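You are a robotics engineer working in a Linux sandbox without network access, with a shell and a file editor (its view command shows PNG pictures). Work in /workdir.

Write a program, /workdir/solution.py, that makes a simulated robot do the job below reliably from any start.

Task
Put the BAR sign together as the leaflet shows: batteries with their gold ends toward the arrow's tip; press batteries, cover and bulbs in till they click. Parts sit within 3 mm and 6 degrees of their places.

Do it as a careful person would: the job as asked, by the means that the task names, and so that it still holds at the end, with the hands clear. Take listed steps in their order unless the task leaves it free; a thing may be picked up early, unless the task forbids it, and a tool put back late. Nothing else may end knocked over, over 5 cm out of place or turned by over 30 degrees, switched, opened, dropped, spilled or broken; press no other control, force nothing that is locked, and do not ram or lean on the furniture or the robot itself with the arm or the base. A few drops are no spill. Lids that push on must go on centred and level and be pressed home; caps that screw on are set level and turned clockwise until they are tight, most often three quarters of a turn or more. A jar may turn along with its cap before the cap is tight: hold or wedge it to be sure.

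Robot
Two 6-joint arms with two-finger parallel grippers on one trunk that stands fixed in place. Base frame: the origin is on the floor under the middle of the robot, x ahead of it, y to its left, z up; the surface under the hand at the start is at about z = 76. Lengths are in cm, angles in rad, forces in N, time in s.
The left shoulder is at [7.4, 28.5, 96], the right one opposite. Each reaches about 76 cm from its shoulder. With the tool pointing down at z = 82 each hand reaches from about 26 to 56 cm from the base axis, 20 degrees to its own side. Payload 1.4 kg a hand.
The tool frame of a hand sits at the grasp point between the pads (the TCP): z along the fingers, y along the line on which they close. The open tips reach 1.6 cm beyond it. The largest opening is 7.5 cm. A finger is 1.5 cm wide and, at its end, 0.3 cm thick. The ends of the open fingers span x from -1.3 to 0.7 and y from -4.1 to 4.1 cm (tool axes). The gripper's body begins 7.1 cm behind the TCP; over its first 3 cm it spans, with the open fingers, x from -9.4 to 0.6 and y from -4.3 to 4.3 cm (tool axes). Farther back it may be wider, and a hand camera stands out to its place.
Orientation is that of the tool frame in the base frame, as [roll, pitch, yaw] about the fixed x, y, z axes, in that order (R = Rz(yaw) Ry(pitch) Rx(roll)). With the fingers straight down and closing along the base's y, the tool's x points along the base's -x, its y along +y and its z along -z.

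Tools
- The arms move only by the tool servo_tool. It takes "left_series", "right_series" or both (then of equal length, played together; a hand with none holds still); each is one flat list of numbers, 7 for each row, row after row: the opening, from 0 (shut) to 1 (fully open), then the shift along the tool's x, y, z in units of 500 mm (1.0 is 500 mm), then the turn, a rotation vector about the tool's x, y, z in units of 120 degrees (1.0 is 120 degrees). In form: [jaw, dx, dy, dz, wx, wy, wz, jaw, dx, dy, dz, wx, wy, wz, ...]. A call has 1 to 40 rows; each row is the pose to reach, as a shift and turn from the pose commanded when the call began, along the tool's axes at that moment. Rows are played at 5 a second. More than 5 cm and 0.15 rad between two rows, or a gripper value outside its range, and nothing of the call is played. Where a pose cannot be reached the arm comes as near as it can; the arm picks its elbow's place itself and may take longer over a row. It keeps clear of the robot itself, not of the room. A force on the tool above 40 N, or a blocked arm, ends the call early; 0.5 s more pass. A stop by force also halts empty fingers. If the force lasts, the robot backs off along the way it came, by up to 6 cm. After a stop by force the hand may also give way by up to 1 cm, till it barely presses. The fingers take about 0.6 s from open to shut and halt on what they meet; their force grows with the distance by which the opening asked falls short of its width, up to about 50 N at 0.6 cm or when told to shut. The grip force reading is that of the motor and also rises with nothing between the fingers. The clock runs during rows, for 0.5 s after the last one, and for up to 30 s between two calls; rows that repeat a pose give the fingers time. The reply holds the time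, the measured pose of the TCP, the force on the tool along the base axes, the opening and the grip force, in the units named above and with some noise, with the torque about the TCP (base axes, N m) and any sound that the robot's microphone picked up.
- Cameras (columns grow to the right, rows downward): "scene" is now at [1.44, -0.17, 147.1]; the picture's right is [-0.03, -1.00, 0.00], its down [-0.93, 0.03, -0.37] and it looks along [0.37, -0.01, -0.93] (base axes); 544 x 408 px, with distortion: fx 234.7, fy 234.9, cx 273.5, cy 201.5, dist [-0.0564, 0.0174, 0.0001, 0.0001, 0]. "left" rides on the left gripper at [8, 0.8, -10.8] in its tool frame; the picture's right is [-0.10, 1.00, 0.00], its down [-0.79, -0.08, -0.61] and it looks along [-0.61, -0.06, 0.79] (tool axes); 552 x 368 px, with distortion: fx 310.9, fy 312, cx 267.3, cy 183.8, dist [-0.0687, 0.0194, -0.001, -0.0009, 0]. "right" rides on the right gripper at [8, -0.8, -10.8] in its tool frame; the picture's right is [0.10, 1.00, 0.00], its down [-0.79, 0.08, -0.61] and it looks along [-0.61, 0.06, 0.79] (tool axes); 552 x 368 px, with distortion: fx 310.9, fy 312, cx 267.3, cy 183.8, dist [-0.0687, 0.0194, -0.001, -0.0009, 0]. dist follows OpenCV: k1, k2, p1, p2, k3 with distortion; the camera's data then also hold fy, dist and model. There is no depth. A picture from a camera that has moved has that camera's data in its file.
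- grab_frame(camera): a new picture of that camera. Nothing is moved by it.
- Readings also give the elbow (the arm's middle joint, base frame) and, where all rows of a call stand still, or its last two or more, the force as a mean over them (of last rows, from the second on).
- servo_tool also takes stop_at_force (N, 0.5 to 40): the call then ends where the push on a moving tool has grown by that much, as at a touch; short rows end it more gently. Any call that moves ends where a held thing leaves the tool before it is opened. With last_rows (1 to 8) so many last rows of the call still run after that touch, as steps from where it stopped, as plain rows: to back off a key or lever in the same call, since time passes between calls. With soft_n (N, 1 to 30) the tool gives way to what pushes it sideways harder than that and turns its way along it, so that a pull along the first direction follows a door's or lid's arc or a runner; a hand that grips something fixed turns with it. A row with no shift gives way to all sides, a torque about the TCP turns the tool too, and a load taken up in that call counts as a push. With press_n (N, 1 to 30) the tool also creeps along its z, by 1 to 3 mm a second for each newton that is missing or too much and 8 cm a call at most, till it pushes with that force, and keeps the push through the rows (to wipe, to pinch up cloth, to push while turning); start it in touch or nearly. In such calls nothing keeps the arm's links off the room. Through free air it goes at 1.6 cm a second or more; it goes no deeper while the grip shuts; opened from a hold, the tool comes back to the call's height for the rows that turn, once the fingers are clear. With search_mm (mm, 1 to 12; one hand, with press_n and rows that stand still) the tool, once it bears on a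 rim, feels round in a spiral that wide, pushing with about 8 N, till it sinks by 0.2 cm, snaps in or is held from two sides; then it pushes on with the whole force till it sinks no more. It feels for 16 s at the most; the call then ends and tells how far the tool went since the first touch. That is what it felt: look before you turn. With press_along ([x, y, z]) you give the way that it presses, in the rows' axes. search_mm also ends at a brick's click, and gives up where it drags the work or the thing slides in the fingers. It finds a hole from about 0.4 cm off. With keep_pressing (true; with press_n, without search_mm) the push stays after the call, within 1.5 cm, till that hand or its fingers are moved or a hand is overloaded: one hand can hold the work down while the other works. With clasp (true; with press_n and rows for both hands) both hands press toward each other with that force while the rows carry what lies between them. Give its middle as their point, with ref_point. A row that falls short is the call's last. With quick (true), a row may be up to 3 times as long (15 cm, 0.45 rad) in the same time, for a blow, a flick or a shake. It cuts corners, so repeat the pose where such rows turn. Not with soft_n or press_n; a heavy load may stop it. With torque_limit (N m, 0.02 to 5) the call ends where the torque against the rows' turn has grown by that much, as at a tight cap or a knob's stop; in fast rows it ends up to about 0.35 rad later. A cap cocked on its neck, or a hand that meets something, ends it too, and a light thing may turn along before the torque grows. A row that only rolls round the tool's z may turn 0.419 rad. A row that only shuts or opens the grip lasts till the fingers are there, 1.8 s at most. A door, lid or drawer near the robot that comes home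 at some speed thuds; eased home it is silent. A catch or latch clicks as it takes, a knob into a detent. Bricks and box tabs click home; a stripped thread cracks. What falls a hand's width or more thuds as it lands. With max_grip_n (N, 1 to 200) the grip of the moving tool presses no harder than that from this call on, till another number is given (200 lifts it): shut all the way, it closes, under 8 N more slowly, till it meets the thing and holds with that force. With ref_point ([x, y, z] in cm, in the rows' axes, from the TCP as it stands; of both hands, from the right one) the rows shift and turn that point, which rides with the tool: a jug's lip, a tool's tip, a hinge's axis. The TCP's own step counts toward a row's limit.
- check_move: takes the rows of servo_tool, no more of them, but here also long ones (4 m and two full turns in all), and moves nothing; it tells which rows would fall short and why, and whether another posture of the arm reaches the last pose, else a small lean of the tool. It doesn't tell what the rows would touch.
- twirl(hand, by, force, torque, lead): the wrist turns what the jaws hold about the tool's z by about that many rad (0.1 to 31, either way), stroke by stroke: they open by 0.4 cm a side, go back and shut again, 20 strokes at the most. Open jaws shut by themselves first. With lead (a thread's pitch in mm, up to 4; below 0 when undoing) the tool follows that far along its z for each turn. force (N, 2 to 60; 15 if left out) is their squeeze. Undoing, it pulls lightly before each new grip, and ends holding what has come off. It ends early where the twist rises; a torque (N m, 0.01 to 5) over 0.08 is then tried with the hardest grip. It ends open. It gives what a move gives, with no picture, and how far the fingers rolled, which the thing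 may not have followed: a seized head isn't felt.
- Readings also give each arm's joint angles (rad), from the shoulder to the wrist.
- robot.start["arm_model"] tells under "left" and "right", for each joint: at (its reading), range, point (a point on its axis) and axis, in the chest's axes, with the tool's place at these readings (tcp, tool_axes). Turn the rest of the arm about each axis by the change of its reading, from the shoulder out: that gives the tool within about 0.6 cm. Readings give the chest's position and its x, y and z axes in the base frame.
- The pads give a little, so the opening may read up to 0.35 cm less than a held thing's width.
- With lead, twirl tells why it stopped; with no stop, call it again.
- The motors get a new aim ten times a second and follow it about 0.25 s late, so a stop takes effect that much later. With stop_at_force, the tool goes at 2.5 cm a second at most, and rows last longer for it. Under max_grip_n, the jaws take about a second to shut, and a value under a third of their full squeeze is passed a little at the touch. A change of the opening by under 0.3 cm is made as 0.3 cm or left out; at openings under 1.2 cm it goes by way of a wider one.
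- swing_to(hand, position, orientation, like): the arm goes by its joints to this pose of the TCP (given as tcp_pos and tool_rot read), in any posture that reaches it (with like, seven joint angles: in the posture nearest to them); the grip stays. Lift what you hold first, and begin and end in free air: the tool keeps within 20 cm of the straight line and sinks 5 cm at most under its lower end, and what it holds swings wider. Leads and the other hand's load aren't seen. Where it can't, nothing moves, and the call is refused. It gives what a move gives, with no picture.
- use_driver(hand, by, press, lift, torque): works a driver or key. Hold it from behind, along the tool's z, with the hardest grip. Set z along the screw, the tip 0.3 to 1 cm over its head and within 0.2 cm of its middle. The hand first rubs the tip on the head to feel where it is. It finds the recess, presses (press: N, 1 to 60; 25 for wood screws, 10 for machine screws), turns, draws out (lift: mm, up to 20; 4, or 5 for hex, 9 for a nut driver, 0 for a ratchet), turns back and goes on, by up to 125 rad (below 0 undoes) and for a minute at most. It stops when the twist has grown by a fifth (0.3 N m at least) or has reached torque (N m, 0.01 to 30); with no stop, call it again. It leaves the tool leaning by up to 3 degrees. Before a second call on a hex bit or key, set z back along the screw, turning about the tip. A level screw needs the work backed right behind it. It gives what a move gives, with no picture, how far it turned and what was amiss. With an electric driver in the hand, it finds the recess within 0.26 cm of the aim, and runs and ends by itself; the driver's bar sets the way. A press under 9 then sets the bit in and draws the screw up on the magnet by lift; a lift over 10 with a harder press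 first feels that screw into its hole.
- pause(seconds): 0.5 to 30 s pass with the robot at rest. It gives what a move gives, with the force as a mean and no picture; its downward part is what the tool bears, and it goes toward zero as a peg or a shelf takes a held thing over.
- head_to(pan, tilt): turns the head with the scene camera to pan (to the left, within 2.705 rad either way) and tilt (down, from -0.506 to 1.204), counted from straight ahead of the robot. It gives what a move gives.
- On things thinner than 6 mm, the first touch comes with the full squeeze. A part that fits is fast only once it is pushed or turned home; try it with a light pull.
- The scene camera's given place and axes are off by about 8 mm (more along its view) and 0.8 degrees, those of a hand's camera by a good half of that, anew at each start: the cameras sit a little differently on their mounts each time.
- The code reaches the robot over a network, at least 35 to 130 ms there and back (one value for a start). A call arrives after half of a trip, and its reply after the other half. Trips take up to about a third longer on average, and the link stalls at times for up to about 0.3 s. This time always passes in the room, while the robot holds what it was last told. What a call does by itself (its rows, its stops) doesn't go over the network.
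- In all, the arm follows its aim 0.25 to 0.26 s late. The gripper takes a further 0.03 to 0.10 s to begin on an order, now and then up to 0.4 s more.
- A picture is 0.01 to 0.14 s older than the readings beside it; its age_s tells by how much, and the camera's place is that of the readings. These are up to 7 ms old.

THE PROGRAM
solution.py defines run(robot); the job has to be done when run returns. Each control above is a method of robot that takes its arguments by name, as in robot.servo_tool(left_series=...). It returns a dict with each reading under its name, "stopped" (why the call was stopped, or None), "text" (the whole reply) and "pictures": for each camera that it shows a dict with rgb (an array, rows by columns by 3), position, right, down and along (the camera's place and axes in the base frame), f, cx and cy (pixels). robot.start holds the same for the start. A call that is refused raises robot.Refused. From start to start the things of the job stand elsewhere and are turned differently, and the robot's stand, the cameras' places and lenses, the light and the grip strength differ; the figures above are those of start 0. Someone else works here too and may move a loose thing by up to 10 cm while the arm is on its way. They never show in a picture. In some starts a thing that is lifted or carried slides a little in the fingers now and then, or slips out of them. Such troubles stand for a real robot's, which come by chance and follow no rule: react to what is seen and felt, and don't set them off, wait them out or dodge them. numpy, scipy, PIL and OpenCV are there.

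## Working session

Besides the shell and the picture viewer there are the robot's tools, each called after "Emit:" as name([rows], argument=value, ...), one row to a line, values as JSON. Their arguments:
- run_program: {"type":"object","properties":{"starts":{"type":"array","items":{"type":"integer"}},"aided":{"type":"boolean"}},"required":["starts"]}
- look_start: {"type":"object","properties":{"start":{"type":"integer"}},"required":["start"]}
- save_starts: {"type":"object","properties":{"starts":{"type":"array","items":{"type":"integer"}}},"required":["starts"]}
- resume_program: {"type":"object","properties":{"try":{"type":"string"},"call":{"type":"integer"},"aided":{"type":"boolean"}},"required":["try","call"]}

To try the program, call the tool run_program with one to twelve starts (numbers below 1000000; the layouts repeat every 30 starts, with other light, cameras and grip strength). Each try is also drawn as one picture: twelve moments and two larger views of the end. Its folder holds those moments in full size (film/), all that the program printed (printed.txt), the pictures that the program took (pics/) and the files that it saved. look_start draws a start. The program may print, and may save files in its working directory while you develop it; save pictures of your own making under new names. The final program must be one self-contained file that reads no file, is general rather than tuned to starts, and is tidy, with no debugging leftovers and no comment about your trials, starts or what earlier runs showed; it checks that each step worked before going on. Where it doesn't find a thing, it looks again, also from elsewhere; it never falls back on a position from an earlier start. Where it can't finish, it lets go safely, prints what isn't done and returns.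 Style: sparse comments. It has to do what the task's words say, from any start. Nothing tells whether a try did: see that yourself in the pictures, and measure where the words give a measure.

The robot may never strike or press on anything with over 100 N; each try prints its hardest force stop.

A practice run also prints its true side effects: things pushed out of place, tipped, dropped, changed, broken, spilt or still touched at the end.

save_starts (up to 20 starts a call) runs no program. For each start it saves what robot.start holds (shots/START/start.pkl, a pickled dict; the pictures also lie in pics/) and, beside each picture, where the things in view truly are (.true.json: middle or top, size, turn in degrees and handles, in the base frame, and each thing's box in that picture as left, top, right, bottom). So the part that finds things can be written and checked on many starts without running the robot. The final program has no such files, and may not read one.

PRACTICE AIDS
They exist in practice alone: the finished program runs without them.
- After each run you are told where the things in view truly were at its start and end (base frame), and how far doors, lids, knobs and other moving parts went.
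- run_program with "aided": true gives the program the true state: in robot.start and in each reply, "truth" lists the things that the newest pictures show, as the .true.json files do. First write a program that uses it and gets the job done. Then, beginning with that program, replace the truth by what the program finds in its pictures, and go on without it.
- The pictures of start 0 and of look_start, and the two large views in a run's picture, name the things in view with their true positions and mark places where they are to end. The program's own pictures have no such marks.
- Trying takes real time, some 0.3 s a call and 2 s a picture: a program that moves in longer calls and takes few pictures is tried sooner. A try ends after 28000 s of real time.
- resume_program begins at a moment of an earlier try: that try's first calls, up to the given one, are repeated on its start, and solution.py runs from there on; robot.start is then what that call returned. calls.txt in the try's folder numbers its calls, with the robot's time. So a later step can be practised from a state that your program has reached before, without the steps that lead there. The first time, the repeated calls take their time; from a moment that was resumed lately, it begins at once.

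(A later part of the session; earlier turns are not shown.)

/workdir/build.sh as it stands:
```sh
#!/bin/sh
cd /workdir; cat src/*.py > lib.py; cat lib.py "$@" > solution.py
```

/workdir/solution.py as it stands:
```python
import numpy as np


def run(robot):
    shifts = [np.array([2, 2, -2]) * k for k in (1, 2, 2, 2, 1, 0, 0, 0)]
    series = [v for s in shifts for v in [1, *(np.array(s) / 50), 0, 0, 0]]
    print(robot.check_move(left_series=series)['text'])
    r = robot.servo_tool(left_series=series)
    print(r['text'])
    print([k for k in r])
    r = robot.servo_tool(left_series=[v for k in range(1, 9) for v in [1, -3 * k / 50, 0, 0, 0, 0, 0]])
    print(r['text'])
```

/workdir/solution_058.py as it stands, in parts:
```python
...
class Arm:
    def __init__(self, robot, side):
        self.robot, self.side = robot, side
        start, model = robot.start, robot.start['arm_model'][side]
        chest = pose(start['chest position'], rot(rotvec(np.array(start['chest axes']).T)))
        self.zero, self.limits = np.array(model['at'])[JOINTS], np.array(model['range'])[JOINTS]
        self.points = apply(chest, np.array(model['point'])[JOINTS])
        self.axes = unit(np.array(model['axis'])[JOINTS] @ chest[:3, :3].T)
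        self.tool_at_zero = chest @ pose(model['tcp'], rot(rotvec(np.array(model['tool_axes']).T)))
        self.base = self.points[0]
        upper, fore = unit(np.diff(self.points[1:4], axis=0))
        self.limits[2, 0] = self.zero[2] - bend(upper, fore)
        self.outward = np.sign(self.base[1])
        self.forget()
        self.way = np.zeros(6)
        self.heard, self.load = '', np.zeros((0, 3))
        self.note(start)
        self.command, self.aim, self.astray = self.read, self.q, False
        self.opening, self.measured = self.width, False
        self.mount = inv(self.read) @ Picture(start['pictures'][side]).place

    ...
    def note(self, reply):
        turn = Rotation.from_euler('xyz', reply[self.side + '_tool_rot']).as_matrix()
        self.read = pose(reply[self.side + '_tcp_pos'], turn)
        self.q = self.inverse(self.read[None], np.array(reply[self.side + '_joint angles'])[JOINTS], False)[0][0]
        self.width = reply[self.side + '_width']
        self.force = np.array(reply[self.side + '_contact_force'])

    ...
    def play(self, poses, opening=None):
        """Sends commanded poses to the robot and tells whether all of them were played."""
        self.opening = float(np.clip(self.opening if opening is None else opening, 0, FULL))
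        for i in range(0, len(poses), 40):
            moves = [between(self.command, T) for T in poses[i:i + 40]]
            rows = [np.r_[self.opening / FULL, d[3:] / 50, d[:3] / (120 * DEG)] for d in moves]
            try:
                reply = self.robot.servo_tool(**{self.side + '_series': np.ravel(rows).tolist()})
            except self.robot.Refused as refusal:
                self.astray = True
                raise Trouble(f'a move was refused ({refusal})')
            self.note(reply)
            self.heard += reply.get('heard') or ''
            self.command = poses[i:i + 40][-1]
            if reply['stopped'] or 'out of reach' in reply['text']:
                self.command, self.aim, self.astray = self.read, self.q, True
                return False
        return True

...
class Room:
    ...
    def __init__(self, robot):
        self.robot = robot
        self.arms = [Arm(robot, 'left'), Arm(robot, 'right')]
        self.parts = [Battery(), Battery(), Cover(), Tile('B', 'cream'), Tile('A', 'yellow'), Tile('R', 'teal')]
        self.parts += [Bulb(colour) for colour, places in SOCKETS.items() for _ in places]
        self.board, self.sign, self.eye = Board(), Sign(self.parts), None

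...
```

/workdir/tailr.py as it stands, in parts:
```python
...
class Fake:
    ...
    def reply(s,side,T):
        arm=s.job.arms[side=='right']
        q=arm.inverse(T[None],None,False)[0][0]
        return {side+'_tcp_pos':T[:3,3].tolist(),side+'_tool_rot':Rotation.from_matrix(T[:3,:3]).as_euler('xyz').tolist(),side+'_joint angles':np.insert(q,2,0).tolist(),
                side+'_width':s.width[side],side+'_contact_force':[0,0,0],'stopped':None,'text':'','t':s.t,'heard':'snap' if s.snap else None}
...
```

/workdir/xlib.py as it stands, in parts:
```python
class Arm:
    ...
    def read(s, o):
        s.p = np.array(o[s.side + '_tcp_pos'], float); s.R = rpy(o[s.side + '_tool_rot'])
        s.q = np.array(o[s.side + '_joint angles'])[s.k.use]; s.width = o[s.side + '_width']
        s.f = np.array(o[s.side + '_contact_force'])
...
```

```bash
cd /workdir && grep -n "reply\['stopped'\]\|self.arms = \|self.robot, self.side = " src/*.py && cat ed.py && python3 - <<'EOF'
import re,glob
def sub(old,new):
    hits=[f for f in glob.glob('src/*.py') if old in open(f).read()]
    assert len(hits)==1,(old,hits)
    s=open(hits[0]).read(); assert s.count(old)==1
    open(hits[0],'w').write(s.replace(old,new))
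sub("""                self.command, self.aim, self.astray = self.read, self.q, True
                return False
""","""                for arm in (self, self.partner) if reply['stopped'] else (self,):  # a stop resets both arms' commands
                    arm.note(reply)
                    arm.command, arm.aim, arm.astray = arm.read, arm.q, True
                return False
""")
sub("""        self.robot, self.side = robot, side
""","""        self.robot, self.side, self.partner = robot, side, None
""")
sub("""        self.arms = [Arm(robot, 'left'), Arm(robot, 'right')]
""","""        left, right = self.arms = [Arm(robot, 'left'), Arm(robot, 'right')]
        left.partner, right.partner = right, left
""")
EOF
./build.sh && diff solution_058.py solution.py; awk 'length>130' solution.py; python3 -c "import solution"; grep -n "robot\.\(servo_tool\|swing_to\|pause\|head_to\|twirl\)" solution.py; sed -n 1825,1986p solution.py
```

```text
src/e_arm.py:13:        self.robot, self.side = robot, side
src/e_arm.py:138:            if reply['stopped'] or 'out of reach' in reply['text']:
src/f_room.py:19:        self.arms = [Arm(robot, 'left'), Arm(robot, 'right')]
def sub(f,a,b):
    f=f if '/' in f or f.endswith('.py') else __import__('glob').glob(f'/workdir/src/{f}_*.py')[0]
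    s=open(f).read(); assert s.count(a)==1,(f,a,s.count(a)); open(f,'w').write(s.replace(a,b))
def cut(f,a,b,new):
    f=f if '/' in f or f.endswith('.py') else __import__('glob').glob(f'/workdir/src/{f}_*.py')[0]
    s=open(f).read(); assert s.count(a)==1,(f,a,s.count(a)); i=s.index(a); j=s.index(b,i+1) if b else len(s); open(f,'w').write(s[:i]+new+s[j:])
896c896
<         self.robot, self.side = robot, side
---
>         self.robot, self.side, self.partner = robot, side, None
1022c1022,1024
<                 self.command, self.aim, self.astray = self.read, self.q, True
---
>                 for arm in (self, self.partner) if reply['stopped'] else (self,):  # a stop resets both arms' commands
>                     arm.note(reply)
>                     arm.command, arm.aim, arm.astray = arm.read, arm.q, True
1167c1169,1170
<         self.arms = [Arm(robot, 'left'), Arm(robot, 'right')]
---
>         left, right = self.arms = [Arm(robot, 'left'), Arm(robot, 'right')]
>         left.partner, right.partner = right, left
1014:                reply = self.robot.servo_tool(**{self.side + '_series': np.ravel(rows).tolist()})
1126:                self.note(self.robot.swing_to(hand=self.side, position=goal[:3, 3].tolist(), orientation=angles.tolist(),
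1230:            self.robot.head_to(pan=pan, tilt=tilt)
        """Lets the held part settle where it is, and takes it a little higher up."""
        arm = self.arm
        for _ in range(2):
            arm.push(-Z)
        arm.grip(self.width + 0.5)
        arm.straight(shifted(arm.tool, lift * Z))
        arm.grip(0)

    def press(self):
        """Presses the held part harder and harder, and anew in case the fingertips bore the push; tells whether it clicked."""
        arm = self.arm
        for lift in (0, 0.3, 0.1):
            if lift:
                self.regrip(lift)
            for force in range(9, 34, 6):
                arm.push(-force * Z)
                if arm.clicked:
                    return True
                if arm.astray or arm.force[2] > 26 + 20 * lift:
                    break
        return False

    def insert(self, seat):
        """Lowers the held part into its seat. The camera judges distance least well, so further tries vary that."""
        arm, part = self.arm, self.part
        for attempt, vary in enumerate(part.blur * np.array([0, 0, -1, 1, 0, -1.7, 1.7, 0])):
            seat = self.poise(seat)
            aside = vary * unit((part.pose - arm.tool @ arm.mount)[:3, 3] * (1, 1, 0))
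            self.line_up(seat, aside)
            self.glide(shifted(self.place, aside), part.entry + 0.35, part.entry + 0.05, part.entry - 0.3)
            arm.push(-4 * Z, arm.aim)
            off = self.observe(seat)
            inside = off[2] < part.caught + 0.03 * attempt and norm(off[:2]) < 0.6
            if arm.clicked or inside and (not part.clicks or self.press()):
                return
            arm.push(-Z)
            arm.rise(0.4)
            if arm.clicked:  # a part can slide home as the push comes off; lifting on would take the sign along
                return
            arm.rise(HOVER[2] - off[2] - 0.4)
            if inside:
                break
        raise Trouble(f'the {part.name} does not go in')

    def seated(self, part, seat, arm, pic):
        """Whether the picture shows the part in its seat; None if it can't tell."""
        sign = self.fit_target(self.sign, arm, pic)
        place = (sign.pose if sign else self.sign.pose) @ seat
        screens = self.screens(part) + carried(self.sign.pose, self.sign.frames)
        fits = (Fit(pic, place, part.edges, part.spread, reaches, screens) for reaches in ([4, 3, 2, 2], [12, 8, 5, 3, 2]))
        fit = best_fit(fits, 0.6, 20, 0.85)
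        if not fit:
            return None
        off = between(place, fit.pose)
        return norm(off[3:]) < 0.4 and norm(off[:3]) < 4.5 * DEG

    def advance(self, name, seat):
        """Brings a part one step nearer to its seat; tells whether it is there."""
        place = (self.sign.pose @ seat)[:3, 3]

        def effort(part):
            return NEVER if part.pose is None else norm(part.pose[:3, 3] - place) + 4 * part.pose[0, 3] - 60 * part.sure

        choices = sorted((part for part in self.loose if part.name == name), key=effort)
        for part in choices[:2]:
            self.locate(part)
            for other in self.loose:
                if not (other.sure or other.pose is None or len(other.homes)) and norm(other.pose[:2, 3] - part.pose[:2, 3]) < 18:
                    self.inspect(other)
            way = self.plan(part, seat)
            if way:
                break
        else:
            self.free(choices[0])
            return False
        _, arm, hold, tool, direct = way
        planned = tuple(self.seatings(arm, part, seat, [hold])[1]) if direct else ()
        if not self.take(part, arm, hold, tool):
            return False
        cost, seat = self.suited(seat)
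        self.shunned += planned
        if cost > (NEVER / 2 if direct else part.relay) or not part.ready:
            self.set_down(seat)
            return False
        try:
            self.insert(seat)
        except SETBACKS:
            if not arm.clicked:
                raise
        pic = self.release()
        part.pose = self.sign.pose @ seat
        if part.clicks or self.seated(part, seat, arm, pic):
            part.seat, self.shunned = seat, ()
        return part.fitted

    def empty_hands(self, name=None, seat=None):
        """Gets the hands up and empty after a step that failed. A part of the given name is kept near its seat."""
        for arm in self.arms:
            arm.regain()
            if arm is self.arm and not self.holding():
                self.part.lost = True
                self.drop_grip()
            if arm is not self.arm and arm.opening == 0:
                arm.grip(arm.width + 1 if arm.width > 0.5 else 0)
            if arm.gaps(arm.tool[None], self.boxes(self.part), arm.width)[0] < 2:
                arm.rise(3)
        if self.part:
            self.set_down(seat if self.part.name == name else None)

    def install(self, name, seat):
        upset = False
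        for _ in range(18):
            try:
                if upset:
                    self.empty_hands(name, seat)
                    self.review()
                upset = False
                if self.advance(name, seat):
                    return
            except SETBACKS as trouble:
                print(f'Trying again: {trouble}.')
                upset = True
        raise Trouble(f'the {name} is not in its place')

    def unfilled(self, seats):
        filled = [part.seat for part in self.parts if part.fitted]
        return [(name, seat) for name, seat in seats if not any(norm((other - seat)[:3, 3]) < 0.7 for other in filled)]

    def assemble(self):
        """Follows the leaflet, and looks the sign over before the cover hides the batteries and again at the end."""
        self.prepare()
        for seats in (SEATS[:2], SEATS):
            for _ in range(3):
                for name, seat in self.unfilled(seats):
                    self.install(name, seat)
                self.review()
                if not self.unfilled(seats):
                    break

    def withdraw(self):
        """Leaves the hands empty and clear; a part that can't be taken anywhere is lowered where it is."""
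        for attempt in range(4):
            try:
                if self.holding() and attempt > 1:
                    hull = apply(self.arm.tool, self.arm.load)
                    self.arm.straight(shifted(self.arm.tool, Z * (self.ground(self.part)(hull) - hull[:, 2]).max()))
                    self.release()
                self.empty_hands()
                return self.use(None)
            except SETBACKS as trouble:
                print(f'While withdrawing: {trouble}.')


def run(robot):
    job = Job(robot)
    try:
        job.assemble()
    except (*SETBACKS, robot.Refused) as trouble:
        print(f'Giving up: {trouble}.')
    job.withdraw()
    missing = [part.name for part in job.loose]
    print('Not done: ' + ', '.join(missing) if missing else 'The sign is assembled.')
```

```bash
cd /workdir && python3 - <<'EOF'
from ed import sub
sub('e',"""                    arm.note(reply)
                    arm.command""","""                    arm.command""")
EOF
./build.sh && diff solution_058.py solution.py; awk 'length>130' solution.py; python3 -c "import solution"; cp solution.py solution_068.py; cp -r src src_bak_068
```

```text
896c896
<         self.robot, self.side = robot, side
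---
>         self.robot, self.side, self.partner = robot, side, None
1022c1022,1023
<                 self.command, self.aim, self.astray = self.read, self.q, True
---
>                 for arm in (self, self.partner) if reply['stopped'] else (self,):  # a stop resets both arms' commands
>                     arm.command, arm.aim, arm.astray = arm.read, arm.q, True
1167c1168,1169
<         self.arms = [Arm(robot, 'left'), Arm(robot, 'right')]
---
>         left, right = self.arms = [Arm(robot, 'left'), Arm(robot, 'right')]
>         left.partner, right.partner = right, left
```

Emit:
run_program(starts=[104,130,131,132,133,134,135,136,137,138,139])

```text
start 104: the program ran to its end; ended at 901 s after 498 calls; force stops 0; side effects: none; picture: runs/068_start104/film.png
truly, at the start (base frame, cm): cream letter tile middle [60.8, -34.2, 78.2], turned 110.0 degrees; yellow letter tile middle [60.5, -24.7, 78.2], turned 66.0 degrees; teal letter tile middle [55.8, -50.1, 77.9], turned -101.0 degrees; yellow globe bulb middle [48.9, -26.5, 79.9], turned -90.0 degrees; yellow globe bulb middle [54.7, -26.5, 79.9], turned -90.0 degrees; white globe bulb middle [48.9, -38.5, 79.9], turned -90.0 degrees; white globe bulb middle [54.7, -38.5, 79.9], turned -90.0 degrees; yellow globe bulb middle [54.7, -32.5, 79.9], turned -90.0 degrees; yellow globe bulb middle [54.7, -44.5, 79.9], turned -90.0 degrees; white globe bulb middle [48.9, -44.5, 79.9], turned -90.0 degrees; yellow globe bulb middle [48.9, -32.5, 79.9], turned -90.0 degrees; battery middle [42.7, 8.6, 76.7], turned -146.0 degrees; battery middle [43.0, 15.4, 76.7], turned 47.0 degrees; battery cover middle [71.3, -42.0, 78.2], turned -90.0 degrees; blunt pencil middle [47.5, -70.1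, 76.4], turned -91.0 degrees; arrow sign middle [61.0, 9.9, 78.8], turned -90.0 degrees
truly, at the end (base frame, cm): cream letter tile middle [60.9, 15.9, 80.0], turned -90.0 degrees; yellow letter tile middle [60.9, 10.5, 80.0], turned -90.0 degrees; teal letter tile middle [60.9, 5.1, 80.0], turned -90.0 degrees; yellow globe bulb middle [66.0, 18.6, 81.2], turned 1.0 degrees; yellow globe bulb middle [55.0, 0.5, 81.2], turned -59.0 degrees; white globe bulb middle [66.0, 10.1, 81.2], turned -14.0 degrees; white globe bulb middle [56.0, 10.1, 81.2], turned 1.0 degrees; yellow globe bulb middle [56.0, 18.6, 81.2], turned 0.0 degrees; yellow globe bulb middle [67.0, 0.5, 81.2], turned 17.0 degrees; white globe bulb middle [61.0, -0.1, 81.2], turned -15.0 degrees; yellow globe bulb middle [61.0, -4.9, 81.2], turned -45.0 degrees; battery cover middle [61.0, 23.4, 80.1], turned -90.0 degrees; teal t-shirt middle [34.1, 63.9, 79.1], its own corners (two of the hem, then the upper outer ends) [[30.9, 62.8, 76.9], [33.5, 62.1, 76.1], [39.9, 55.3, 76.1], [31.4, 73.9, 76.2]], the middle of its top edge [38.5, 65.6, 76.2], 21% lying open; blunt pencil middle [47.5, -70.1, 76.4], turned -91.0 degrees; folded booklet middle [56.0, 53.0, 76.1], turned 5.0 degrees; blunt pencil middle [49.7, -70.1, 76.4], turned -90.0 degrees
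truly, parts that move: coin tube rack slides from 0 (shut) to 40 (open) mm: -0 at the start, -0 to -0 on the way, -0 at the end; coin sorter crank turns from 0 (shut) to 360 (open) degrees: -0 at the start, -0 to -0 on the way, -0 at the end
The sign is assembled.

start 130: the program ran to its end; ended at 1066 s after 597 calls; force stops 0; side effects: none; picture: runs/068_start130/film.png
truly, at the start (base frame, cm): cream letter tile middle [60.8, -29.1, 78.2], turned 36.0 degrees; yellow letter tile middle [66.1, -17.3, 78.2], turned 74.0 degrees; teal letter tile middle [61.8, -36.5, 78.2], turned 95.0 degrees; yellow globe bulb middle [48.9, -16.5, 79.9], turned -90.0 degrees; yellow globe bulb middle [54.7, -16.5, 79.9], turned -90.0 degrees; white globe bulb middle [48.9, -28.5, 79.9], turned -90.0 degrees; white globe bulb middle [54.7, -28.5, 79.9], turned -90.0 degrees; yellow globe bulb middle [54.7, -22.5, 79.9], turned -90.0 degrees; yellow globe bulb middle [54.7, -34.5, 79.9], turned -90.0 degrees; white globe bulb middle [48.9, -34.5, 79.9], turned -90.0 degrees; yellow globe bulb middle [48.9, -22.5, 79.9], turned -90.0 degrees; battery middle [40.4, 13.2, 76.7], turned -39.0 degrees; battery middle [41.9, 37.9, 76.7], turned -158.0 degrees; battery cover middle [70.2, -26.3, 78.2], turned -110.0 degrees; blunt pencil middle [47.5, -60.1, 76.4], turned -91.0 degrees; blunt pencil middle [49.7, -60.1, 76.4], turned -90.0 degrees
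truly, at the end (base frame, cm): cream letter tile middle [60.8, 25.9, 80.0], turned -90.0 degrees; yellow letter tile middle [60.8, 20.5, 80.0], turned -90.0 degrees; teal letter tile middle [60.8, 15.2, 80.0], turned -90.0 degrees; yellow globe bulb middle [65.9, 28.7, 81.2], turned -47.0 degrees; yellow globe bulb middle [54.8, 10.6, 81.2], turned -30.0 degrees; white globe bulb middle [65.8, 20.2, 81.2], turned 0.0 degrees; white globe bulb middle [55.8, 20.2, 81.2], turned -15.0 degrees; yellow globe bulb middle [66.8, 10.6, 81.2], turned -27.0 degrees; yellow globe bulb middle [55.9, 28.7, 81.2], turned -1.0 degrees; white globe bulb middle [60.8, 10.0, 81.2], turned -30.0 degrees; yellow globe bulb middle [60.8, 5.2, 81.2], turned -31.0 degrees; battery cover middle [60.9, 33.5, 80.1], turned -90.0 degrees; teal t-shirt middle [34.1, 73.9, 79.1], its own corners (two of the hem, then the upper outer ends) [[30.9, 72.8, 76.9], [33.5, 72.1, 76.1], [39.9, 65.3, 76.1], [31.4, 83.9, 76.2]], the middle of its top edge [38.5, 75.6, 76.2], 21% lying open; blunt pencil middle [47.5, -60.1, 76.4], turned -91.0 degrees; blunt pencil middle [49.7, -60.1, 76.4], turned -90.0 degrees; top right desk drawer middle [35.5, -52.0, 59.5], slid to 0.0 (shut 0.0, open 29.7)
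truly, parts that move: coin tube rack slides from 0 (shut) to 40 (open) mm: -0 at the start, -0 to -0 on the way, -0 at the end; coin sorter crank turns from 0 (shut) to 360 (open) degrees: -0 at the start, -0 to -0 on the way, -0 at the end; top right desk drawer slides from 0 (shut) to 297 (open) mm: 0 at the start, 0 to 0 on the way, 0 at the end
Trying again: the tile A is not where it was.
The sign is assembled.

start 131: the program ran to its end; ended at 957 s after 521 calls; force stops 0; side effects: none; picture: runs/068_start131/film.png
truly, at the start (base frame, cm): cream letter tile middle [60.6, -32.2, 78.2], turned -66.0 degrees; yellow letter tile middle [70.8, -17.4, 78.2], turned -7.0 degrees; teal letter tile middle [62.6, -40.3, 77.9], turned -20.0 degrees; yellow globe bulb middle [48.9, -16.5, 79.9], turned -90.0 degrees; yellow globe bulb middle [54.7, -16.5, 79.9], turned -90.0 degrees; white globe bulb middle [48.9, -28.5, 79.9], turned -90.0 degrees; white globe bulb middle [54.7, -28.5, 79.9], turned -90.0 degrees; yellow globe bulb middle [54.7, -22.5, 79.9], turned -90.0 degrees; yellow globe bulb middle [54.7, -34.5, 79.9], turned -90.0 degrees; white globe bulb middle [48.9, -34.5, 79.9], turned -90.0 degrees; yellow globe bulb middle [48.9, -22.5, 79.9], turned -90.0 degrees; battery middle [42.2, 22.9, 76.7], turned -139.0 degrees; battery middle [40.6, 28.1, 76.7], turned 50.0 degrees; battery cover middle [69.9, -26.8, 78.2], turned -17.0 degrees; green project board middle [60.5, -0.5, 77.5], turned -90.0 degrees; blunt pencil middle [47.5, -60.1, 76.4], turned -91.0 degrees
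truly, at the end (base frame, cm): cream letter tile middle [60.9, 25.9, 80.0], turned -90.0 degrees; yellow letter tile middle [60.9, 20.4, 80.0], turned -90.0 degrees; teal letter tile middle [60.9, 15.0, 80.0], turned -90.0 degrees; yellow globe bulb middle [67.0, 10.4, 81.2], turned -61.0 degrees; yellow globe bulb middle [61.0, 5.0, 81.2], turned -61.0 degrees; white globe bulb middle [65.9, 20.0, 81.2], turned -29.0 degrees; white globe bulb middle [55.9, 20.0, 81.2], turned 14.0 degrees; yellow globe bulb middle [55.0, 10.4, 81.2], turned -60.0 degrees; yellow globe bulb middle [55.9, 28.5, 81.2], turned -14.0 degrees; white globe bulb middle [61.0, 9.8, 81.2], turned -14.0 degrees; yellow globe bulb middle [65.9, 28.5, 81.2], turned -14.0 degrees; battery cover middle [60.9, 33.3, 80.1], turned 90.0 degrees; teal t-shirt middle [34.1, 73.9, 79.1], its own corners (two of the hem, then the upper outer ends) [[30.9, 72.8, 76.9], [33.5, 72.1, 76.1], [39.9, 65.3, 76.1], [31.4, 83.9, 76.2]], the middle of its top edge [38.5, 75.6, 76.2], 21% lying open; blunt pencil middle [47.5, -60.1, 76.4], turned -91.0 degrees; blunt pencil middle [49.7, -60.1, 76.4], turned -90.0 degrees; top right desk drawer middle [35.5, -52.0, 59.5], slid to 0.0 (shut 0.0, open 29.7)
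truly, parts that move: coin tube rack slides from 0 (shut) to 40 (open) mm: -0 at the start, -0 to -0 on the way, -0 at the end; coin sorter crank turns from 0 (shut) to 360 (open) degrees: -0 at the start, -0 to -0 on the way, -0 at the end; top right desk drawer slides from 0 (shut) to 297 (open) mm: 0 at the start, 0 to 0 on the way, 0 at the end
The sign is assembled.

start 132: the program ran to its end; ended at 962 s after 527 calls; force stops 0; side effects: none; picture: runs/068_start132/film.png
truly, at the start (base frame, cm): cream letter tile middle [61.4, -16.0, 78.2], turned -128.0 degrees; yellow letter tile middle [71.8, -15.3, 78.2], turned 160.0 degrees; teal letter tile middle [64.8, -38.9, 78.2], turned 3.0 degrees; yellow globe bulb middle [48.9, -16.5, 79.9], turned -90.0 degrees; yellow globe bulb middle [54.7, -16.5, 79.9], turned -90.0 degrees; white globe bulb middle [48.9, -28.5, 79.9], turned -90.0 degrees; white globe bulb middle [54.7, -28.5, 79.9], turned -90.0 degrees; yellow globe bulb middle [54.7, -22.5, 79.9], turned -90.0 degrees; yellow globe bulb middle [54.7, -34.5, 79.9], turned -90.0 degrees; white globe bulb middle [48.9, -34.5, 79.9], turned -90.0 degrees; yellow globe bulb middle [48.9, -22.5, 79.9], turned -90.0 degrees; battery middle [46.3, 20.7, 77.9], turned 68.0 degrees; battery middle [41.0, 34.9, 76.7], turned -175.0 degrees; battery cover middle [73.7, -35.5, 78.2], turned -102.0 degrees; blunt pencil middle [47.5, -60.1, 76.4], turned -91.0 degrees; blunt pencil middle [49.7, -60.1, 76.4], turned -90.0 degrees
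truly, at the end (base frame, cm): cream letter tile middle [61.0, 26.0, 80.0], turned -90.0 degrees; yellow letter tile middle [61.0, 20.5, 80.0], turned -90.0 degrees; teal letter tile middle [61.0, 15.1, 80.0], turned -90.0 degrees; yellow globe bulb middle [67.0, 10.5, 81.2], turned -45.0 degrees; yellow globe bulb middle [61.0, 5.1, 81.2], turned -76.0 degrees; white globe bulb middle [66.0, 20.1, 81.2], turned -30.0 degrees; white globe bulb middle [56.0, 20.2, 81.2], turned -15.0 degrees; yellow globe bulb middle [55.0, 10.6, 81.2], turned -60.0 degrees; yellow globe bulb middle [56.0, 28.7, 81.2], turned 0.0 degrees; white globe bulb middle [61.0, 9.9, 81.2], turned -29.0 degrees; yellow globe bulb middle [66.0, 28.6, 81.2], turned 2.0 degrees; battery cover middle [61.1, 33.4, 80.1], turned -90.0 degrees; teal t-shirt middle [34.1, 73.9, 79.1], its own corners (two of the hem, then the upper outer ends) [[30.9, 72.8, 76.9], [33.5, 72.1, 76.1], [39.9, 65.3, 76.1], [31.4, 83.9, 76.2]], the middle of its top edge [38.5, 75.6, 76.2], 21% lying open; blunt pencil middle [47.5, -60.1, 76.4], turned -91.0 degrees; blunt pencil middle [49.7, -60.1, 76.4], turned -90.0 degrees; top right desk drawer middle [35.5, -52.0, 59.5], slid to 0.0 (shut 0.0, open 29.7)
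truly, parts that move: coin tube rack slides from 0 (shut) to 40 (open) mm: -0 at the start, -0 to -0 on the way, -0 at the end; coin sorter crank turns from 0 (shut) to 360 (open) degrees: -0 at the start, -0 to -0 on the way, -0 at the end; top right desk drawer slides from 0 (shut) to 297 (open) mm: 0 at the start, 0 to 0 on the way, 0 at the end
The sign is assembled.

start 133: the program ran to its end; ended at 968 s after 383 calls; force stops 0; side effects: none; picture: runs/068_start133/film.png
truly, at the start (base frame, cm): cream letter tile middle [58.8, -19.8, 78.2], turned 132.0 degrees; yellow letter tile middle [67.2, -31.0, 78.2], turned -88.0 degrees; teal letter tile middle [46.0, -44.9, 77.9], turned 90.0 degrees; yellow globe bulb middle [43.9, -21.5, 79.9], turned -90.0 degrees; yellow globe bulb middle [49.7, -21.5, 79.9], turned -90.0 degrees; white globe bulb middle [43.9, -33.5, 79.9], turned -90.0 degrees; white globe bulb middle [49.7, -33.5, 79.9], turned -90.0 degrees; yellow globe bulb middle [49.7, -27.5, 79.9], turned -90.0 degrees; yellow globe bulb middle [49.7, -39.5, 79.9], turned -90.0 degrees; white globe bulb middle [43.9, -39.5, 79.9], turned -90.0 degrees; yellow globe bulb middle [43.9, -27.5, 79.9], turned -90.0 degrees; battery middle [41.9, 12.0, 77.9], turned -108.0 degrees; battery middle [37.9, 28.1, 76.7], turned -129.0 degrees; battery cover middle [65.0, -41.2, 78.2], turned -6.0 degrees; blunt pencil middle [42.5, -65.1, 76.4], turned -91.0 degrees; arrow sign middle [56.0, 14.9, 78.8], turned -90.0 degrees
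truly, at the end (base frame, cm): cream letter tile middle [56.0, 20.9, 80.0], turned -90.0 degrees; yellow letter tile middle [56.0, 15.5, 80.0], turned -90.0 degrees; teal letter tile middle [56.0, 10.1, 80.0], turned -90.0 degrees; yellow globe bulb middle [43.9, -21.5, 79.9], turned -90.0 degrees; yellow globe bulb middle [49.7, -21.5, 79.9], turned -90.0 degrees; white globe bulb middle [28.8, -16.4, 77.1], turned -67.0 degrees; white globe bulb middle [49.7, -33.5, 79.9], turned -90.0 degrees; yellow globe bulb middle [49.7, -27.5, 79.9], turned -90.0 degrees; yellow globe bulb middle [49.7, -39.5, 79.9], turned -90.0 degrees; white globe bulb middle [43.9, -39.5, 79.9], turned -90.0 degrees; yellow globe bulb middle [43.9, -27.5, 79.9], turned -90.0 degrees; battery cover middle [56.0, 28.4, 80.1], turned 91.0 degrees; teal t-shirt middle [29.1, 68.9, 79.1], its own corners (two of the hem, then the upper outer ends) [[25.9, 67.8, 76.9], [28.5, 67.1, 76.1], [34.9, 60.3, 76.1], [26.4, 78.9, 76.2]], the middle of its top edge [33.5, 70.6, 76.2], 21% lying open; blunt pencil middle [42.5, -65.1, 76.4], turned -91.0 degrees; blunt pencil middle [44.7, -65.1, 76.4], turned -90.0 degrees; folded booklet middle [51.0, 58.0, 76.1], turned 5.0 degrees
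truly, parts that move: coin tube rack slides from 0 (shut) to 40 (open) mm: -0 at the start, -0 to -0 on the way, -0 at the end; coin sorter crank turns from 0 (shut) to 360 (open) degrees: -0 at the start, -0 to -0 on the way, -0 at the end
Trying again: the white bulb is not where it was.
Trying again: the left arm was stopped.
Trying again: the left arm was stopped.
Trying again: the left arm was stopped.
Trying again: the left arm was stopped.
Trying again: the left arm was stopped.
Trying again: the left arm was stopped.
Trying again: the left arm was stopped.
Trying again: the left arm was stopped.
Trying again: the left arm was stopped.
Trying again: the left arm was stopped.
Trying again: the left arm was stopped.
Trying again: the left arm was stopped.
Trying again: the left arm was stopped.
Trying again: the left arm was stopped.
Trying again: the left arm was stopped.
Trying again: the left arm was stopped.
Giving up: the white bulb is not in its place.
Not done: white bulb, white bulb, white bulb, yellow bulb, yellow bulb, yellow bulb, yellow bulb, yellow bulb

start 134: the program ran to its end; ended at 516 s after 345 calls; force stops 0; side effects: none; picture: runs/068_start134/film.png
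truly, at the start (base frame, cm): cream letter tile middle [60.8, -34.2, 78.2], turned 110.0 degrees; yellow letter tile middle [60.5, -24.7, 78.2], turned 66.0 degrees; teal letter tile middle [55.8, -50.1, 77.9], turned -101.0 degrees; yellow globe bulb middle [48.9, -26.5, 79.9], turned -90.0 degrees; yellow globe bulb middle [54.7, -26.5, 79.9], turned -90.0 degrees; white globe bulb middle [48.9, -38.5, 79.9], turned -90.0 degrees; white globe bulb middle [54.7, -38.5, 79.9], turned -90.0 degrees; yellow globe bulb middle [54.7, -32.5, 79.9], turned -90.0 degrees; yellow globe bulb middle [54.7, -44.5, 79.9], turned -90.0 degrees; white globe bulb middle [48.9, -44.5, 79.9], turned -90.0 degrees; yellow globe bulb middle [48.9, -32.5, 79.9], turned -90.0 degrees; battery middle [42.7, 8.6, 76.7], turned -146.0 degrees; battery middle [43.0, 15.4, 76.7], turned 47.0 degrees; battery cover middle [71.3, -42.0, 78.2], turned -90.0 degrees; green project board middle [60.5, -10.5, 77.5], turned -90.0 degrees; arrow sign middle [61.0, 9.9, 78.8], turned -90.0 degrees
truly, at the end (base frame, cm): cream letter tile middle [60.8, -34.2, 78.2], turned 110.0 degrees; yellow letter tile middle [60.5, -24.7, 78.2], turned 66.0 degrees; teal letter tile middle [55.8, -50.1, 77.9], turned -100.0 degrees; yellow globe bulb middle [48.9, -26.5, 79.9], turned -90.0 degrees; yellow globe bulb middle [54.7, -26.5, 79.9], turned -90.0 degrees; white globe bulb middle [48.9, -38.5, 79.9], turned -90.0 degrees; white globe bulb middle [54.7, -38.5, 79.9], turned -90.0 degrees; yellow globe bulb middle [54.7, -32.5, 79.9], turned -90.0 degrees; yellow globe bulb middle [54.7, -44.5, 79.9], turned -90.0 degrees; white globe bulb middle [48.9, -44.5, 79.9], turned -90.0 degrees;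 yellow globe bulb middle [48.9, -32.5, 79.9], turned -90.0 degrees; battery middle [42.7, 8.6, 76.7], turned -146.0 degrees; battery middle [39.2, -2.5, 76.7], turned 45.0 degrees; battery cover middle [71.3, -42.0, 78.2], turned -90.0 degrees; teal t-shirt middle [34.1, 63.9, 79.1], its own corners (two of the hem, then the upper outer ends) [[30.9, 62.8, 76.9], [33.5, 62.2, 76.1], [39.9, 55.3, 76.1], [31.4, 73.9, 76.2]], the middle of its top edge [38.4, 65.6, 76.2], 21% lying open; blunt pencil middle [47.5, -70.1, 76.4], turned -91.0 degrees
truly, parts that move: top left desk drawer slides from 0 (shut) to 297 (open) mm: 0 at the start, 0 to 0 on the way, 0 at the end; coin tube rack slides from 0 (shut) to 40 (open) mm: -0 at the start, -0 to -0 on the way, -0 at the end
Trying again: a finger met something.
Trying again: the battery has turned in the fingers.
Giving up: the battery is not in its place.
Not done: battery, battery, cover, tile B, tile A, tile R, white bulb, white bulb, white bulb, yellow bulb, yellow bulb, yellow bulb, yellow bulb, yellow bulb

start 135: the program ran to its end; ended at 1002 s after 546 calls; force stops 0; side effects: none; picture: runs/068_start135/film.png
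truly, at the start (base frame, cm): cream letter tile middle [61.5, -14.0, 78.2], turned 154.0 degrees; yellow letter tile middle [71.2, -19.6, 78.2], turned 128.0 degrees; teal letter tile middle [62.6, -34.0, 78.2], turned -78.0 degrees; yellow globe bulb middle [48.9, -16.5, 79.9], turned -90.0 degrees; yellow globe bulb middle [54.7, -16.5, 79.9], turned -90.0 degrees; white globe bulb middle [48.9, -28.5, 79.9], turned -90.0 degrees; white globe bulb middle [54.7, -28.5, 79.9], turned -90.0 degrees; yellow globe bulb middle [54.7, -22.5, 79.9], turned -90.0 degrees; yellow globe bulb middle [54.7, -34.5, 79.9], turned -90.0 degrees; white globe bulb middle [48.9, -34.5, 79.9], turned -90.0 degrees; yellow globe bulb middle [48.9, -22.5, 79.9], turned -90.0 degrees; battery middle [46.1, 16.0, 77.9], turned -172.0 degrees; battery middle [40.4, 25.4, 76.7], turned 94.0 degrees; battery cover middle [71.8, -34.0, 78.2], turned -122.0 degrees; blunt pencil middle [47.5, -60.1, 76.4], turned -91.0 degrees; blunt pencil middle [49.7, -60.1, 76.4], turned -90.0 degrees
truly, at the end (base frame, cm): cream letter tile middle [60.9, 25.9, 80.0], turned -90.0 degrees; yellow letter tile middle [60.9, 20.5, 80.0], turned -90.0 degrees; teal letter tile middle [60.9, 15.1, 80.0], turned -90.0 degrees; yellow globe bulb middle [66.9, 10.4, 81.2], turned -59.0 degrees; yellow globe bulb middle [60.9, 5.0, 81.2], turned -30.0 degrees; white globe bulb middle [65.9, 20.0, 81.2], turned 2.0 degrees; white globe bulb middle [55.9, 20.0, 81.2], turned -29.0 degrees; yellow globe bulb middle [54.9, 10.4, 81.2], turned -74.0 degrees; yellow globe bulb middle [55.9, 28.5, 81.2], turned 30.0 degrees; white globe bulb middle [60.9, 9.8, 81.2], turned -14.0 degrees; yellow globe bulb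 middle [65.9, 28.5, 81.2], turned -15.0 degrees; battery cover middle [60.9, 33.3, 80.1], turned -90.0 degrees; blunt pencil middle [47.5, -60.1, 76.4], turned -91.0 degrees; teal t-shirt middle [34.1, 73.9, 79.1], its own corners (two of the hem, then the upper outer ends) [[30.9, 72.8, 76.9], [33.5, 72.1, 76.1], [39.9, 65.3, 76.1], [31.4, 83.9, 76.2]], the middle of its top edge [38.5, 75.6, 76.2], 21% lying open; blunt pencil middle [49.7, -60.1, 76.4], turned -90.0 degrees; top right desk drawer middle [35.5, -52.0, 59.5], slid to 0.0 (shut 0.0, open 29.7)
truly, parts that move: coin tube rack slides from 0 (shut) to 40 (open) mm: -0 at the start, -0 to -0 on the way, -0 at the end; coin sorter crank turns from 0 (shut) to 360 (open) degrees: -0 at the start, -0 to -0 on the way, -0 at the end; top right desk drawer slides from 0 (shut) to 297 (open) mm: 0 at the start, 0 to 0 on the way, 0 at the end
Trying again: a pose is out of reach.
The sign is assembled.

start 136: the program ran to its end; ended at 964 s after 551 calls; force stops 0; side effects: none; picture: runs/068_start136/film.png
truly, at the start (base frame, cm): cream letter tile middle [63.0, -22.8, 78.2], turned -90.0 degrees; yellow letter tile middle [64.6, -13.8, 78.2], turned -126.0 degrees; teal letter tile middle [62.4, -31.4, 78.2], turned -124.0 degrees; yellow globe bulb middle [48.9, -16.5, 79.9], turned -90.0 degrees; yellow globe bulb middle [54.7, -16.5, 79.9], turned -90.0 degrees; white globe bulb middle [48.9, -28.5, 79.9], turned -90.0 degrees; white globe bulb middle [54.7, -28.5, 79.9], turned -90.0 degrees; yellow globe bulb middle [54.7, -22.5, 79.9], turned -90.0 degrees; yellow globe bulb middle [54.7, -34.5, 79.9], turned -90.0 degrees; white globe bulb middle [48.9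, -34.5, 79.9], turned -90.0 degrees; yellow globe bulb middle [48.9, -22.5, 79.9], turned -90.0 degrees; battery middle [38.9, 24.3, 76.7], turned 162.0 degrees; battery middle [41.3, 30.3, 76.7], turned -100.0 degrees; battery cover middle [74.1, -36.8, 78.1], turned -178.0 degrees; blunt pencil middle [47.5, -60.1, 76.4], turned -91.0 degrees; blunt pencil middle [49.7, -60.1, 76.4], turned -90.0 degrees
truly, at the end (base frame, cm): cream letter tile middle [60.9, 26.0, 80.0], turned -90.0 degrees; yellow letter tile middle [60.9, 20.6, 80.0], turned -90.0 degrees; teal letter tile middle [60.9, 15.2, 80.0], turned -90.0 degrees; yellow globe bulb middle [66.8, 10.6, 81.2], turned -45.0 degrees; yellow globe bulb middle [60.8, 5.2, 81.2], turned -61.0 degrees; white globe bulb middle [65.9, 20.2, 81.2], turned 0.0 degrees; white globe bulb middle [55.9, 20.2, 81.2], turned -60.0 degrees; yellow globe bulb middle [54.8, 10.6, 81.2], turned -48.0 degrees; yellow globe bulb middle [55.9, 28.7, 81.2], turned 60.0 degrees; white globe bulb middle [60.8, 10.0, 81.2], turned -28.0 degrees; yellow globe bulb middle [65.9, 28.7, 81.2], turned -15.0 degrees; battery cover middle [60.9, 33.5, 80.1], turned -90.0 degrees; teal t-shirt middle [34.1, 73.9, 79.1], its own corners (two of the hem, then the upper outer ends) [[30.9, 72.8, 76.9], [33.5, 72.1, 76.1], [39.9, 65.3, 76.1], [31.4, 83.9, 76.2]], the middle of its top edge [38.5, 75.6, 76.2], 21% lying open; blunt pencil middle [47.5, -60.1, 76.4], turned -91.0 degrees; blunt pencil middle [49.7, -60.1, 76.4], turned -90.0 degrees; top right desk drawer middle [35.5, -52.0, 59.5], slid to 0.0 (shut 0.0, open 29.7)
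truly, parts that move: coin tube rack slides from 0 (shut) to 40 (open) mm: -0 at the start, -0 to -0 on the way, -0 at the end; coin sorter crank turns from 0 (shut) to 360 (open) degrees: -0 at the start, -0 to -0 on the way, -0 at the end; top right desk drawer slides from 0 (shut) to 297 (open) mm: 0 at the start, 0 to 0 on the way, 0 at the end
The sign is assembled.

start 137: the program ran to its end; ended at 850 s after 480 calls; force stops 0; side effects: none; picture: runs/068_start137/film.png
truly, at the start (base frame, cm): cream letter tile middle [56.7, -32.0, 78.2], turned -90.0 degrees; yellow letter tile middle [65.0, -26.1, 78.2], turned -18.0 degrees; teal letter tile middle [57.4, -20.2, 78.2], turned 44.0 degrees; yellow globe bulb middle [43.9, -21.5, 79.9], turned -90.0 degrees; yellow globe bulb middle [49.7, -21.5, 79.9], turned -90.0 degrees; white globe bulb middle [43.9, -33.5, 79.9], turned -90.0 degrees; white globe bulb middle [49.7, -33.5, 79.9], turned -90.0 degrees; yellow globe bulb middle [49.7, -27.5, 79.9], turned -90.0 degrees; yellow globe bulb middle [49.7, -39.5, 79.9], turned -90.0 degrees; white globe bulb middle [43.9, -39.5, 79.9], turned -90.0 degrees; yellow globe bulb middle [43.9, -27.5, 79.9], turned -90.0 degrees; battery middle [37.2, 17.0, 76.7], turned -13.0 degrees; battery middle [34.4, 19.9, 76.7], turned -29.0 degrees; battery cover middle [63.3, -43.4, 78.2], turned -98.0 degrees; green project board middle [55.5, -5.5, 77.5], turned -90.0 degrees; blunt pencil middle [42.5, -65.1, 76.4], turned -91.0 degrees
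truly, at the end (base frame, cm): cream letter tile middle [55.9, 21.0, 80.0], turned -90.0 degrees; yellow letter tile middle [55.9, 15.6, 80.0], turned -90.0 degrees; teal letter tile middle [55.9, 10.2, 80.0], turned -90.0 degrees; yellow globe bulb middle [62.0, 5.6, 81.2], turned -44.0 degrees; yellow globe bulb middle [56.0, 0.2, 81.2], turned -72.0 degrees; white globe bulb middle [61.0, 15.2, 81.2], turned -26.0 degrees; white globe bulb middle [51.0, 15.2, 81.2], turned -42.0 degrees; yellow globe bulb middle [50.0, 5.6, 81.2], turned -43.0 degrees; yellow globe bulb middle [50.9, 23.7, 81.2], turned 2.0 degrees; white globe bulb middle [56.0, 5.0, 81.2], turned 2.0 degrees; yellow globe bulb middle [60.9, 23.7, 81.2], turned 17.0 degrees; battery cover middle [55.9, 28.5, 80.1], turned -90.0 degrees; teal t-shirt middle [29.1, 68.9, 79.1], its own corners (two of the hem, then the upper outer ends) [[25.9, 67.8, 76.9], [28.5, 67.1, 76.1], [34.9, 60.3, 76.1], [26.4, 78.9, 76.2]], the middle of its top edge [33.5, 70.6, 76.2], 21% lying open; blunt pencil middle [42.5, -65.1, 76.4], turned -91.0 degrees; blunt pencil middle [44.7, -65.1, 76.4], turned -90.0 degrees; folded booklet middle [51.0, 58.0, 76.1], turned 5.0 degrees
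truly, parts that move: coin tube rack slides from 0 (shut) to 40 (open) mm: -0 at the start, -0 to -0 on the way, -0 at the end; coin sorter crank turns from 0 (shut) to 360 (open) degrees: -0 at the start, -0 to -0 on the way, -0 at the end
The sign is assembled.

start 138: the program ran to its end; ended at 1013 s after 539 calls; force stops 0; side effects: none; picture: runs/068_start138/film.png
truly, at the start (base frame, cm): cream letter tile middle [62.1, -37.7, 78.2], turned -129.0 degrees; yellow letter tile middle [69.6, -18.8, 78.2], turned -175.0 degrees; teal letter tile middle [60.7, -19.5, 78.2], turned 144.0 degrees; yellow globe bulb middle [48.9, -16.5, 79.9], turned -90.0 degrees; yellow globe bulb middle [54.7, -16.5, 79.9], turned -90.0 degrees; white globe bulb middle [48.9, -28.5, 79.9], turned -90.0 degrees; white globe bulb middle [54.7, -28.5, 79.9], turned -90.0 degrees; yellow globe bulb middle [54.7, -22.5, 79.9], turned -90.0 degrees; yellow globe bulb middle [54.7, -34.5, 79.9], turned -90.0 degrees; white globe bulb middle [48.9, -34.5, 79.9], turned -90.0 degrees; yellow globe bulb middle [48.9, -22.5, 79.9], turned -90.0 degrees; battery middle [41.7, 18.7, 76.7], turned -138.0 degrees; battery middle [37.4, 36.7, 76.7], turned 61.0 degrees; battery cover middle [76.2, -33.4, 78.1], turned -59.0 degrees; blunt pencil middle [47.5, -60.1, 76.4], turned -91.0 degrees; blunt pencil middle [49.7, -60.1, 76.4], turned -90.0 degrees
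truly, at the end (base frame, cm): cream letter tile middle [60.8, 26.0, 80.0], turned -90.0 degrees; yellow letter tile middle [60.8, 20.6, 80.0], turned -90.0 degrees; teal letter tile middle [60.8, 15.2, 80.0], turned -90.0 degrees; yellow globe bulb middle [66.8, 10.6, 81.2], turned -60.0 degrees; yellow globe bulb middle [60.9, 5.2, 81.2], turned -75.0 degrees; white globe bulb middle [65.8, 20.2, 81.2], turned 0.0 degrees; white globe bulb middle [55.8, 20.2, 81.2], turned -15.0 degrees; yellow globe bulb middle [54.8, 10.6, 81.2], turned -29.0 degrees; yellow globe bulb middle [55.8, 28.7, 81.2], turned -15.0 degrees; white globe bulb middle [60.8, 10.0, 81.2], turned -28.0 degrees; yellow globe bulb middle [65.8, 28.7, 81.2], turned -14.0 degrees; battery cover middle [60.8, 33.5, 80.1], turned 90.0 degrees; teal t-shirt middle [34.1, 73.9, 79.1], its own corners (two of the hem, then the upper outer ends) [[30.9, 72.8, 76.9], [33.5, 72.1, 76.1], [39.9, 65.3, 76.1], [31.4, 83.9, 76.2]], the middle of its top edge [38.5, 75.6, 76.2], 21% lying open; blunt pencil middle [47.5, -60.1, 76.4], turned -91.0 degrees; blunt pencil middle [49.7, -60.1, 76.4], turned -90.0 degrees; top right desk drawer middle [35.5, -52.0, 59.5], slid to 0.0 (shut 0.0, open 29.7)
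truly, parts that move: coin tube rack slides from 0 (shut) to 40 (open) mm: -0 at the start, -0 to -0 on the way, 0 at the end; coin sorter crank turns from 0 (shut) to 360 (open) degrees: -0 at the start, -0 to -0 on the way, 0 at the end; top right desk drawer slides from 0 (shut) to 297 (open) mm: 0 at the start, 0 to 0 on the way, 0 at the end
The sign is assembled.

start 139: the program ran to its end; ended at 946 s after 513 calls; force stops 0; side effects: none; picture: runs/068_start139/film.png
truly, at the start (base frame, cm): cream letter tile middle [61.6, -22.5, 78.2], turned 66.0 degrees; yellow letter tile middle [71.0, -17.3, 78.2], turned -19.0 degrees; teal letter tile middle [61.7, -35.0, 78.2], turned -90.0 degrees; yellow globe bulb middle [48.9, -16.5, 79.9], turned -90.0 degrees; yellow globe bulb middle [54.7, -16.5, 79.9], turned -90.0 degrees; white globe bulb middle [48.9, -28.5, 79.9], turned -90.0 degrees; white globe bulb middle [54.7, -28.5, 79.9], turned -90.0 degrees; yellow globe bulb middle [54.7, -22.5, 79.9], turned -90.0 degrees; yellow globe bulb middle [54.7, -34.5, 79.9], turned -90.0 degrees; white globe bulb middle [48.9, -34.5, 79.9], turned -90.0 degrees; yellow globe bulb middle [48.9, -22.5, 79.9], turned -90.0 degrees; battery middle [42.3, 15.7, 76.7], turned -44.0 degrees; battery middle [41.9, 27.8, 76.7], turned -45.0 degrees; battery cover middle [74.5, -32.9, 78.2], turned 95.0 degrees; blunt pencil middle [47.5, -60.1, 76.4], turned -91.0 degrees; arrow sign middle [61.0, 19.9, 78.8], turned -90.0 degrees
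truly, at the end (base frame, cm): cream letter tile middle [61.0, 25.7, 80.0], turned -90.0 degrees; yellow letter tile middle [61.0, 20.3, 80.0], turned -90.0 degrees; teal letter tile middle [61.1, 14.9, 80.0], turned -90.0 degrees; yellow globe bulb middle [67.1, 10.3, 81.2], turned -59.0 degrees; yellow globe bulb middle [61.1, 4.9, 81.2], turned -74.0 degrees; white globe bulb middle [66.0, 19.9, 81.2], turned -27.0 degrees; white globe bulb middle [56.0, 19.9, 81.2], turned -43.0 degrees; yellow globe bulb middle [55.1, 10.3, 81.2], turned -45.0 degrees; yellow globe bulb middle [56.0, 28.4, 81.2], turned 2.0 degrees; white globe bulb middle [61.1, 9.7, 81.2], turned -28.0 degrees; yellow globe bulb middle [66.0, 28.4, 81.2], turned 15.0 degrees; battery cover middle [60.9, 33.2, 80.1], turned 91.0 degrees; teal t-shirt middle [34.1, 73.9, 79.1], its own corners (two of the hem, then the upper outer ends) [[30.9, 72.8, 76.9], [33.5, 72.1, 76.1], [39.9, 65.3, 76.1], [31.4, 83.9, 76.2]], the middle of its top edge [38.5, 75.6, 76.2], 21% lying open; blunt pencil middle [47.5, -60.1, 76.4], turned -91.0 degrees; blunt pencil middle [49.7, -60.1, 76.4], turned -90.0 degrees; top right desk drawer middle [35.5, -52.0, 59.5], slid to 0.0 (shut 0.0, open 29.7)
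truly, parts that move: coin tube rack slides from 0 (shut) to 40 (open) mm: -0 at the start, -0 to -0 on the way, -0 at the end; coin sorter crank turns from 0 (shut) to 360 (open) degrees: -0 at the start, -0 to -0 on the way, -0 at the end; top right desk drawer slides from 0 (shut) to 297 (open) mm: 0 at the start, 0 to 0 on the way, 0 at the end
Trying again: a finger met something.
The sign is assembled.
```

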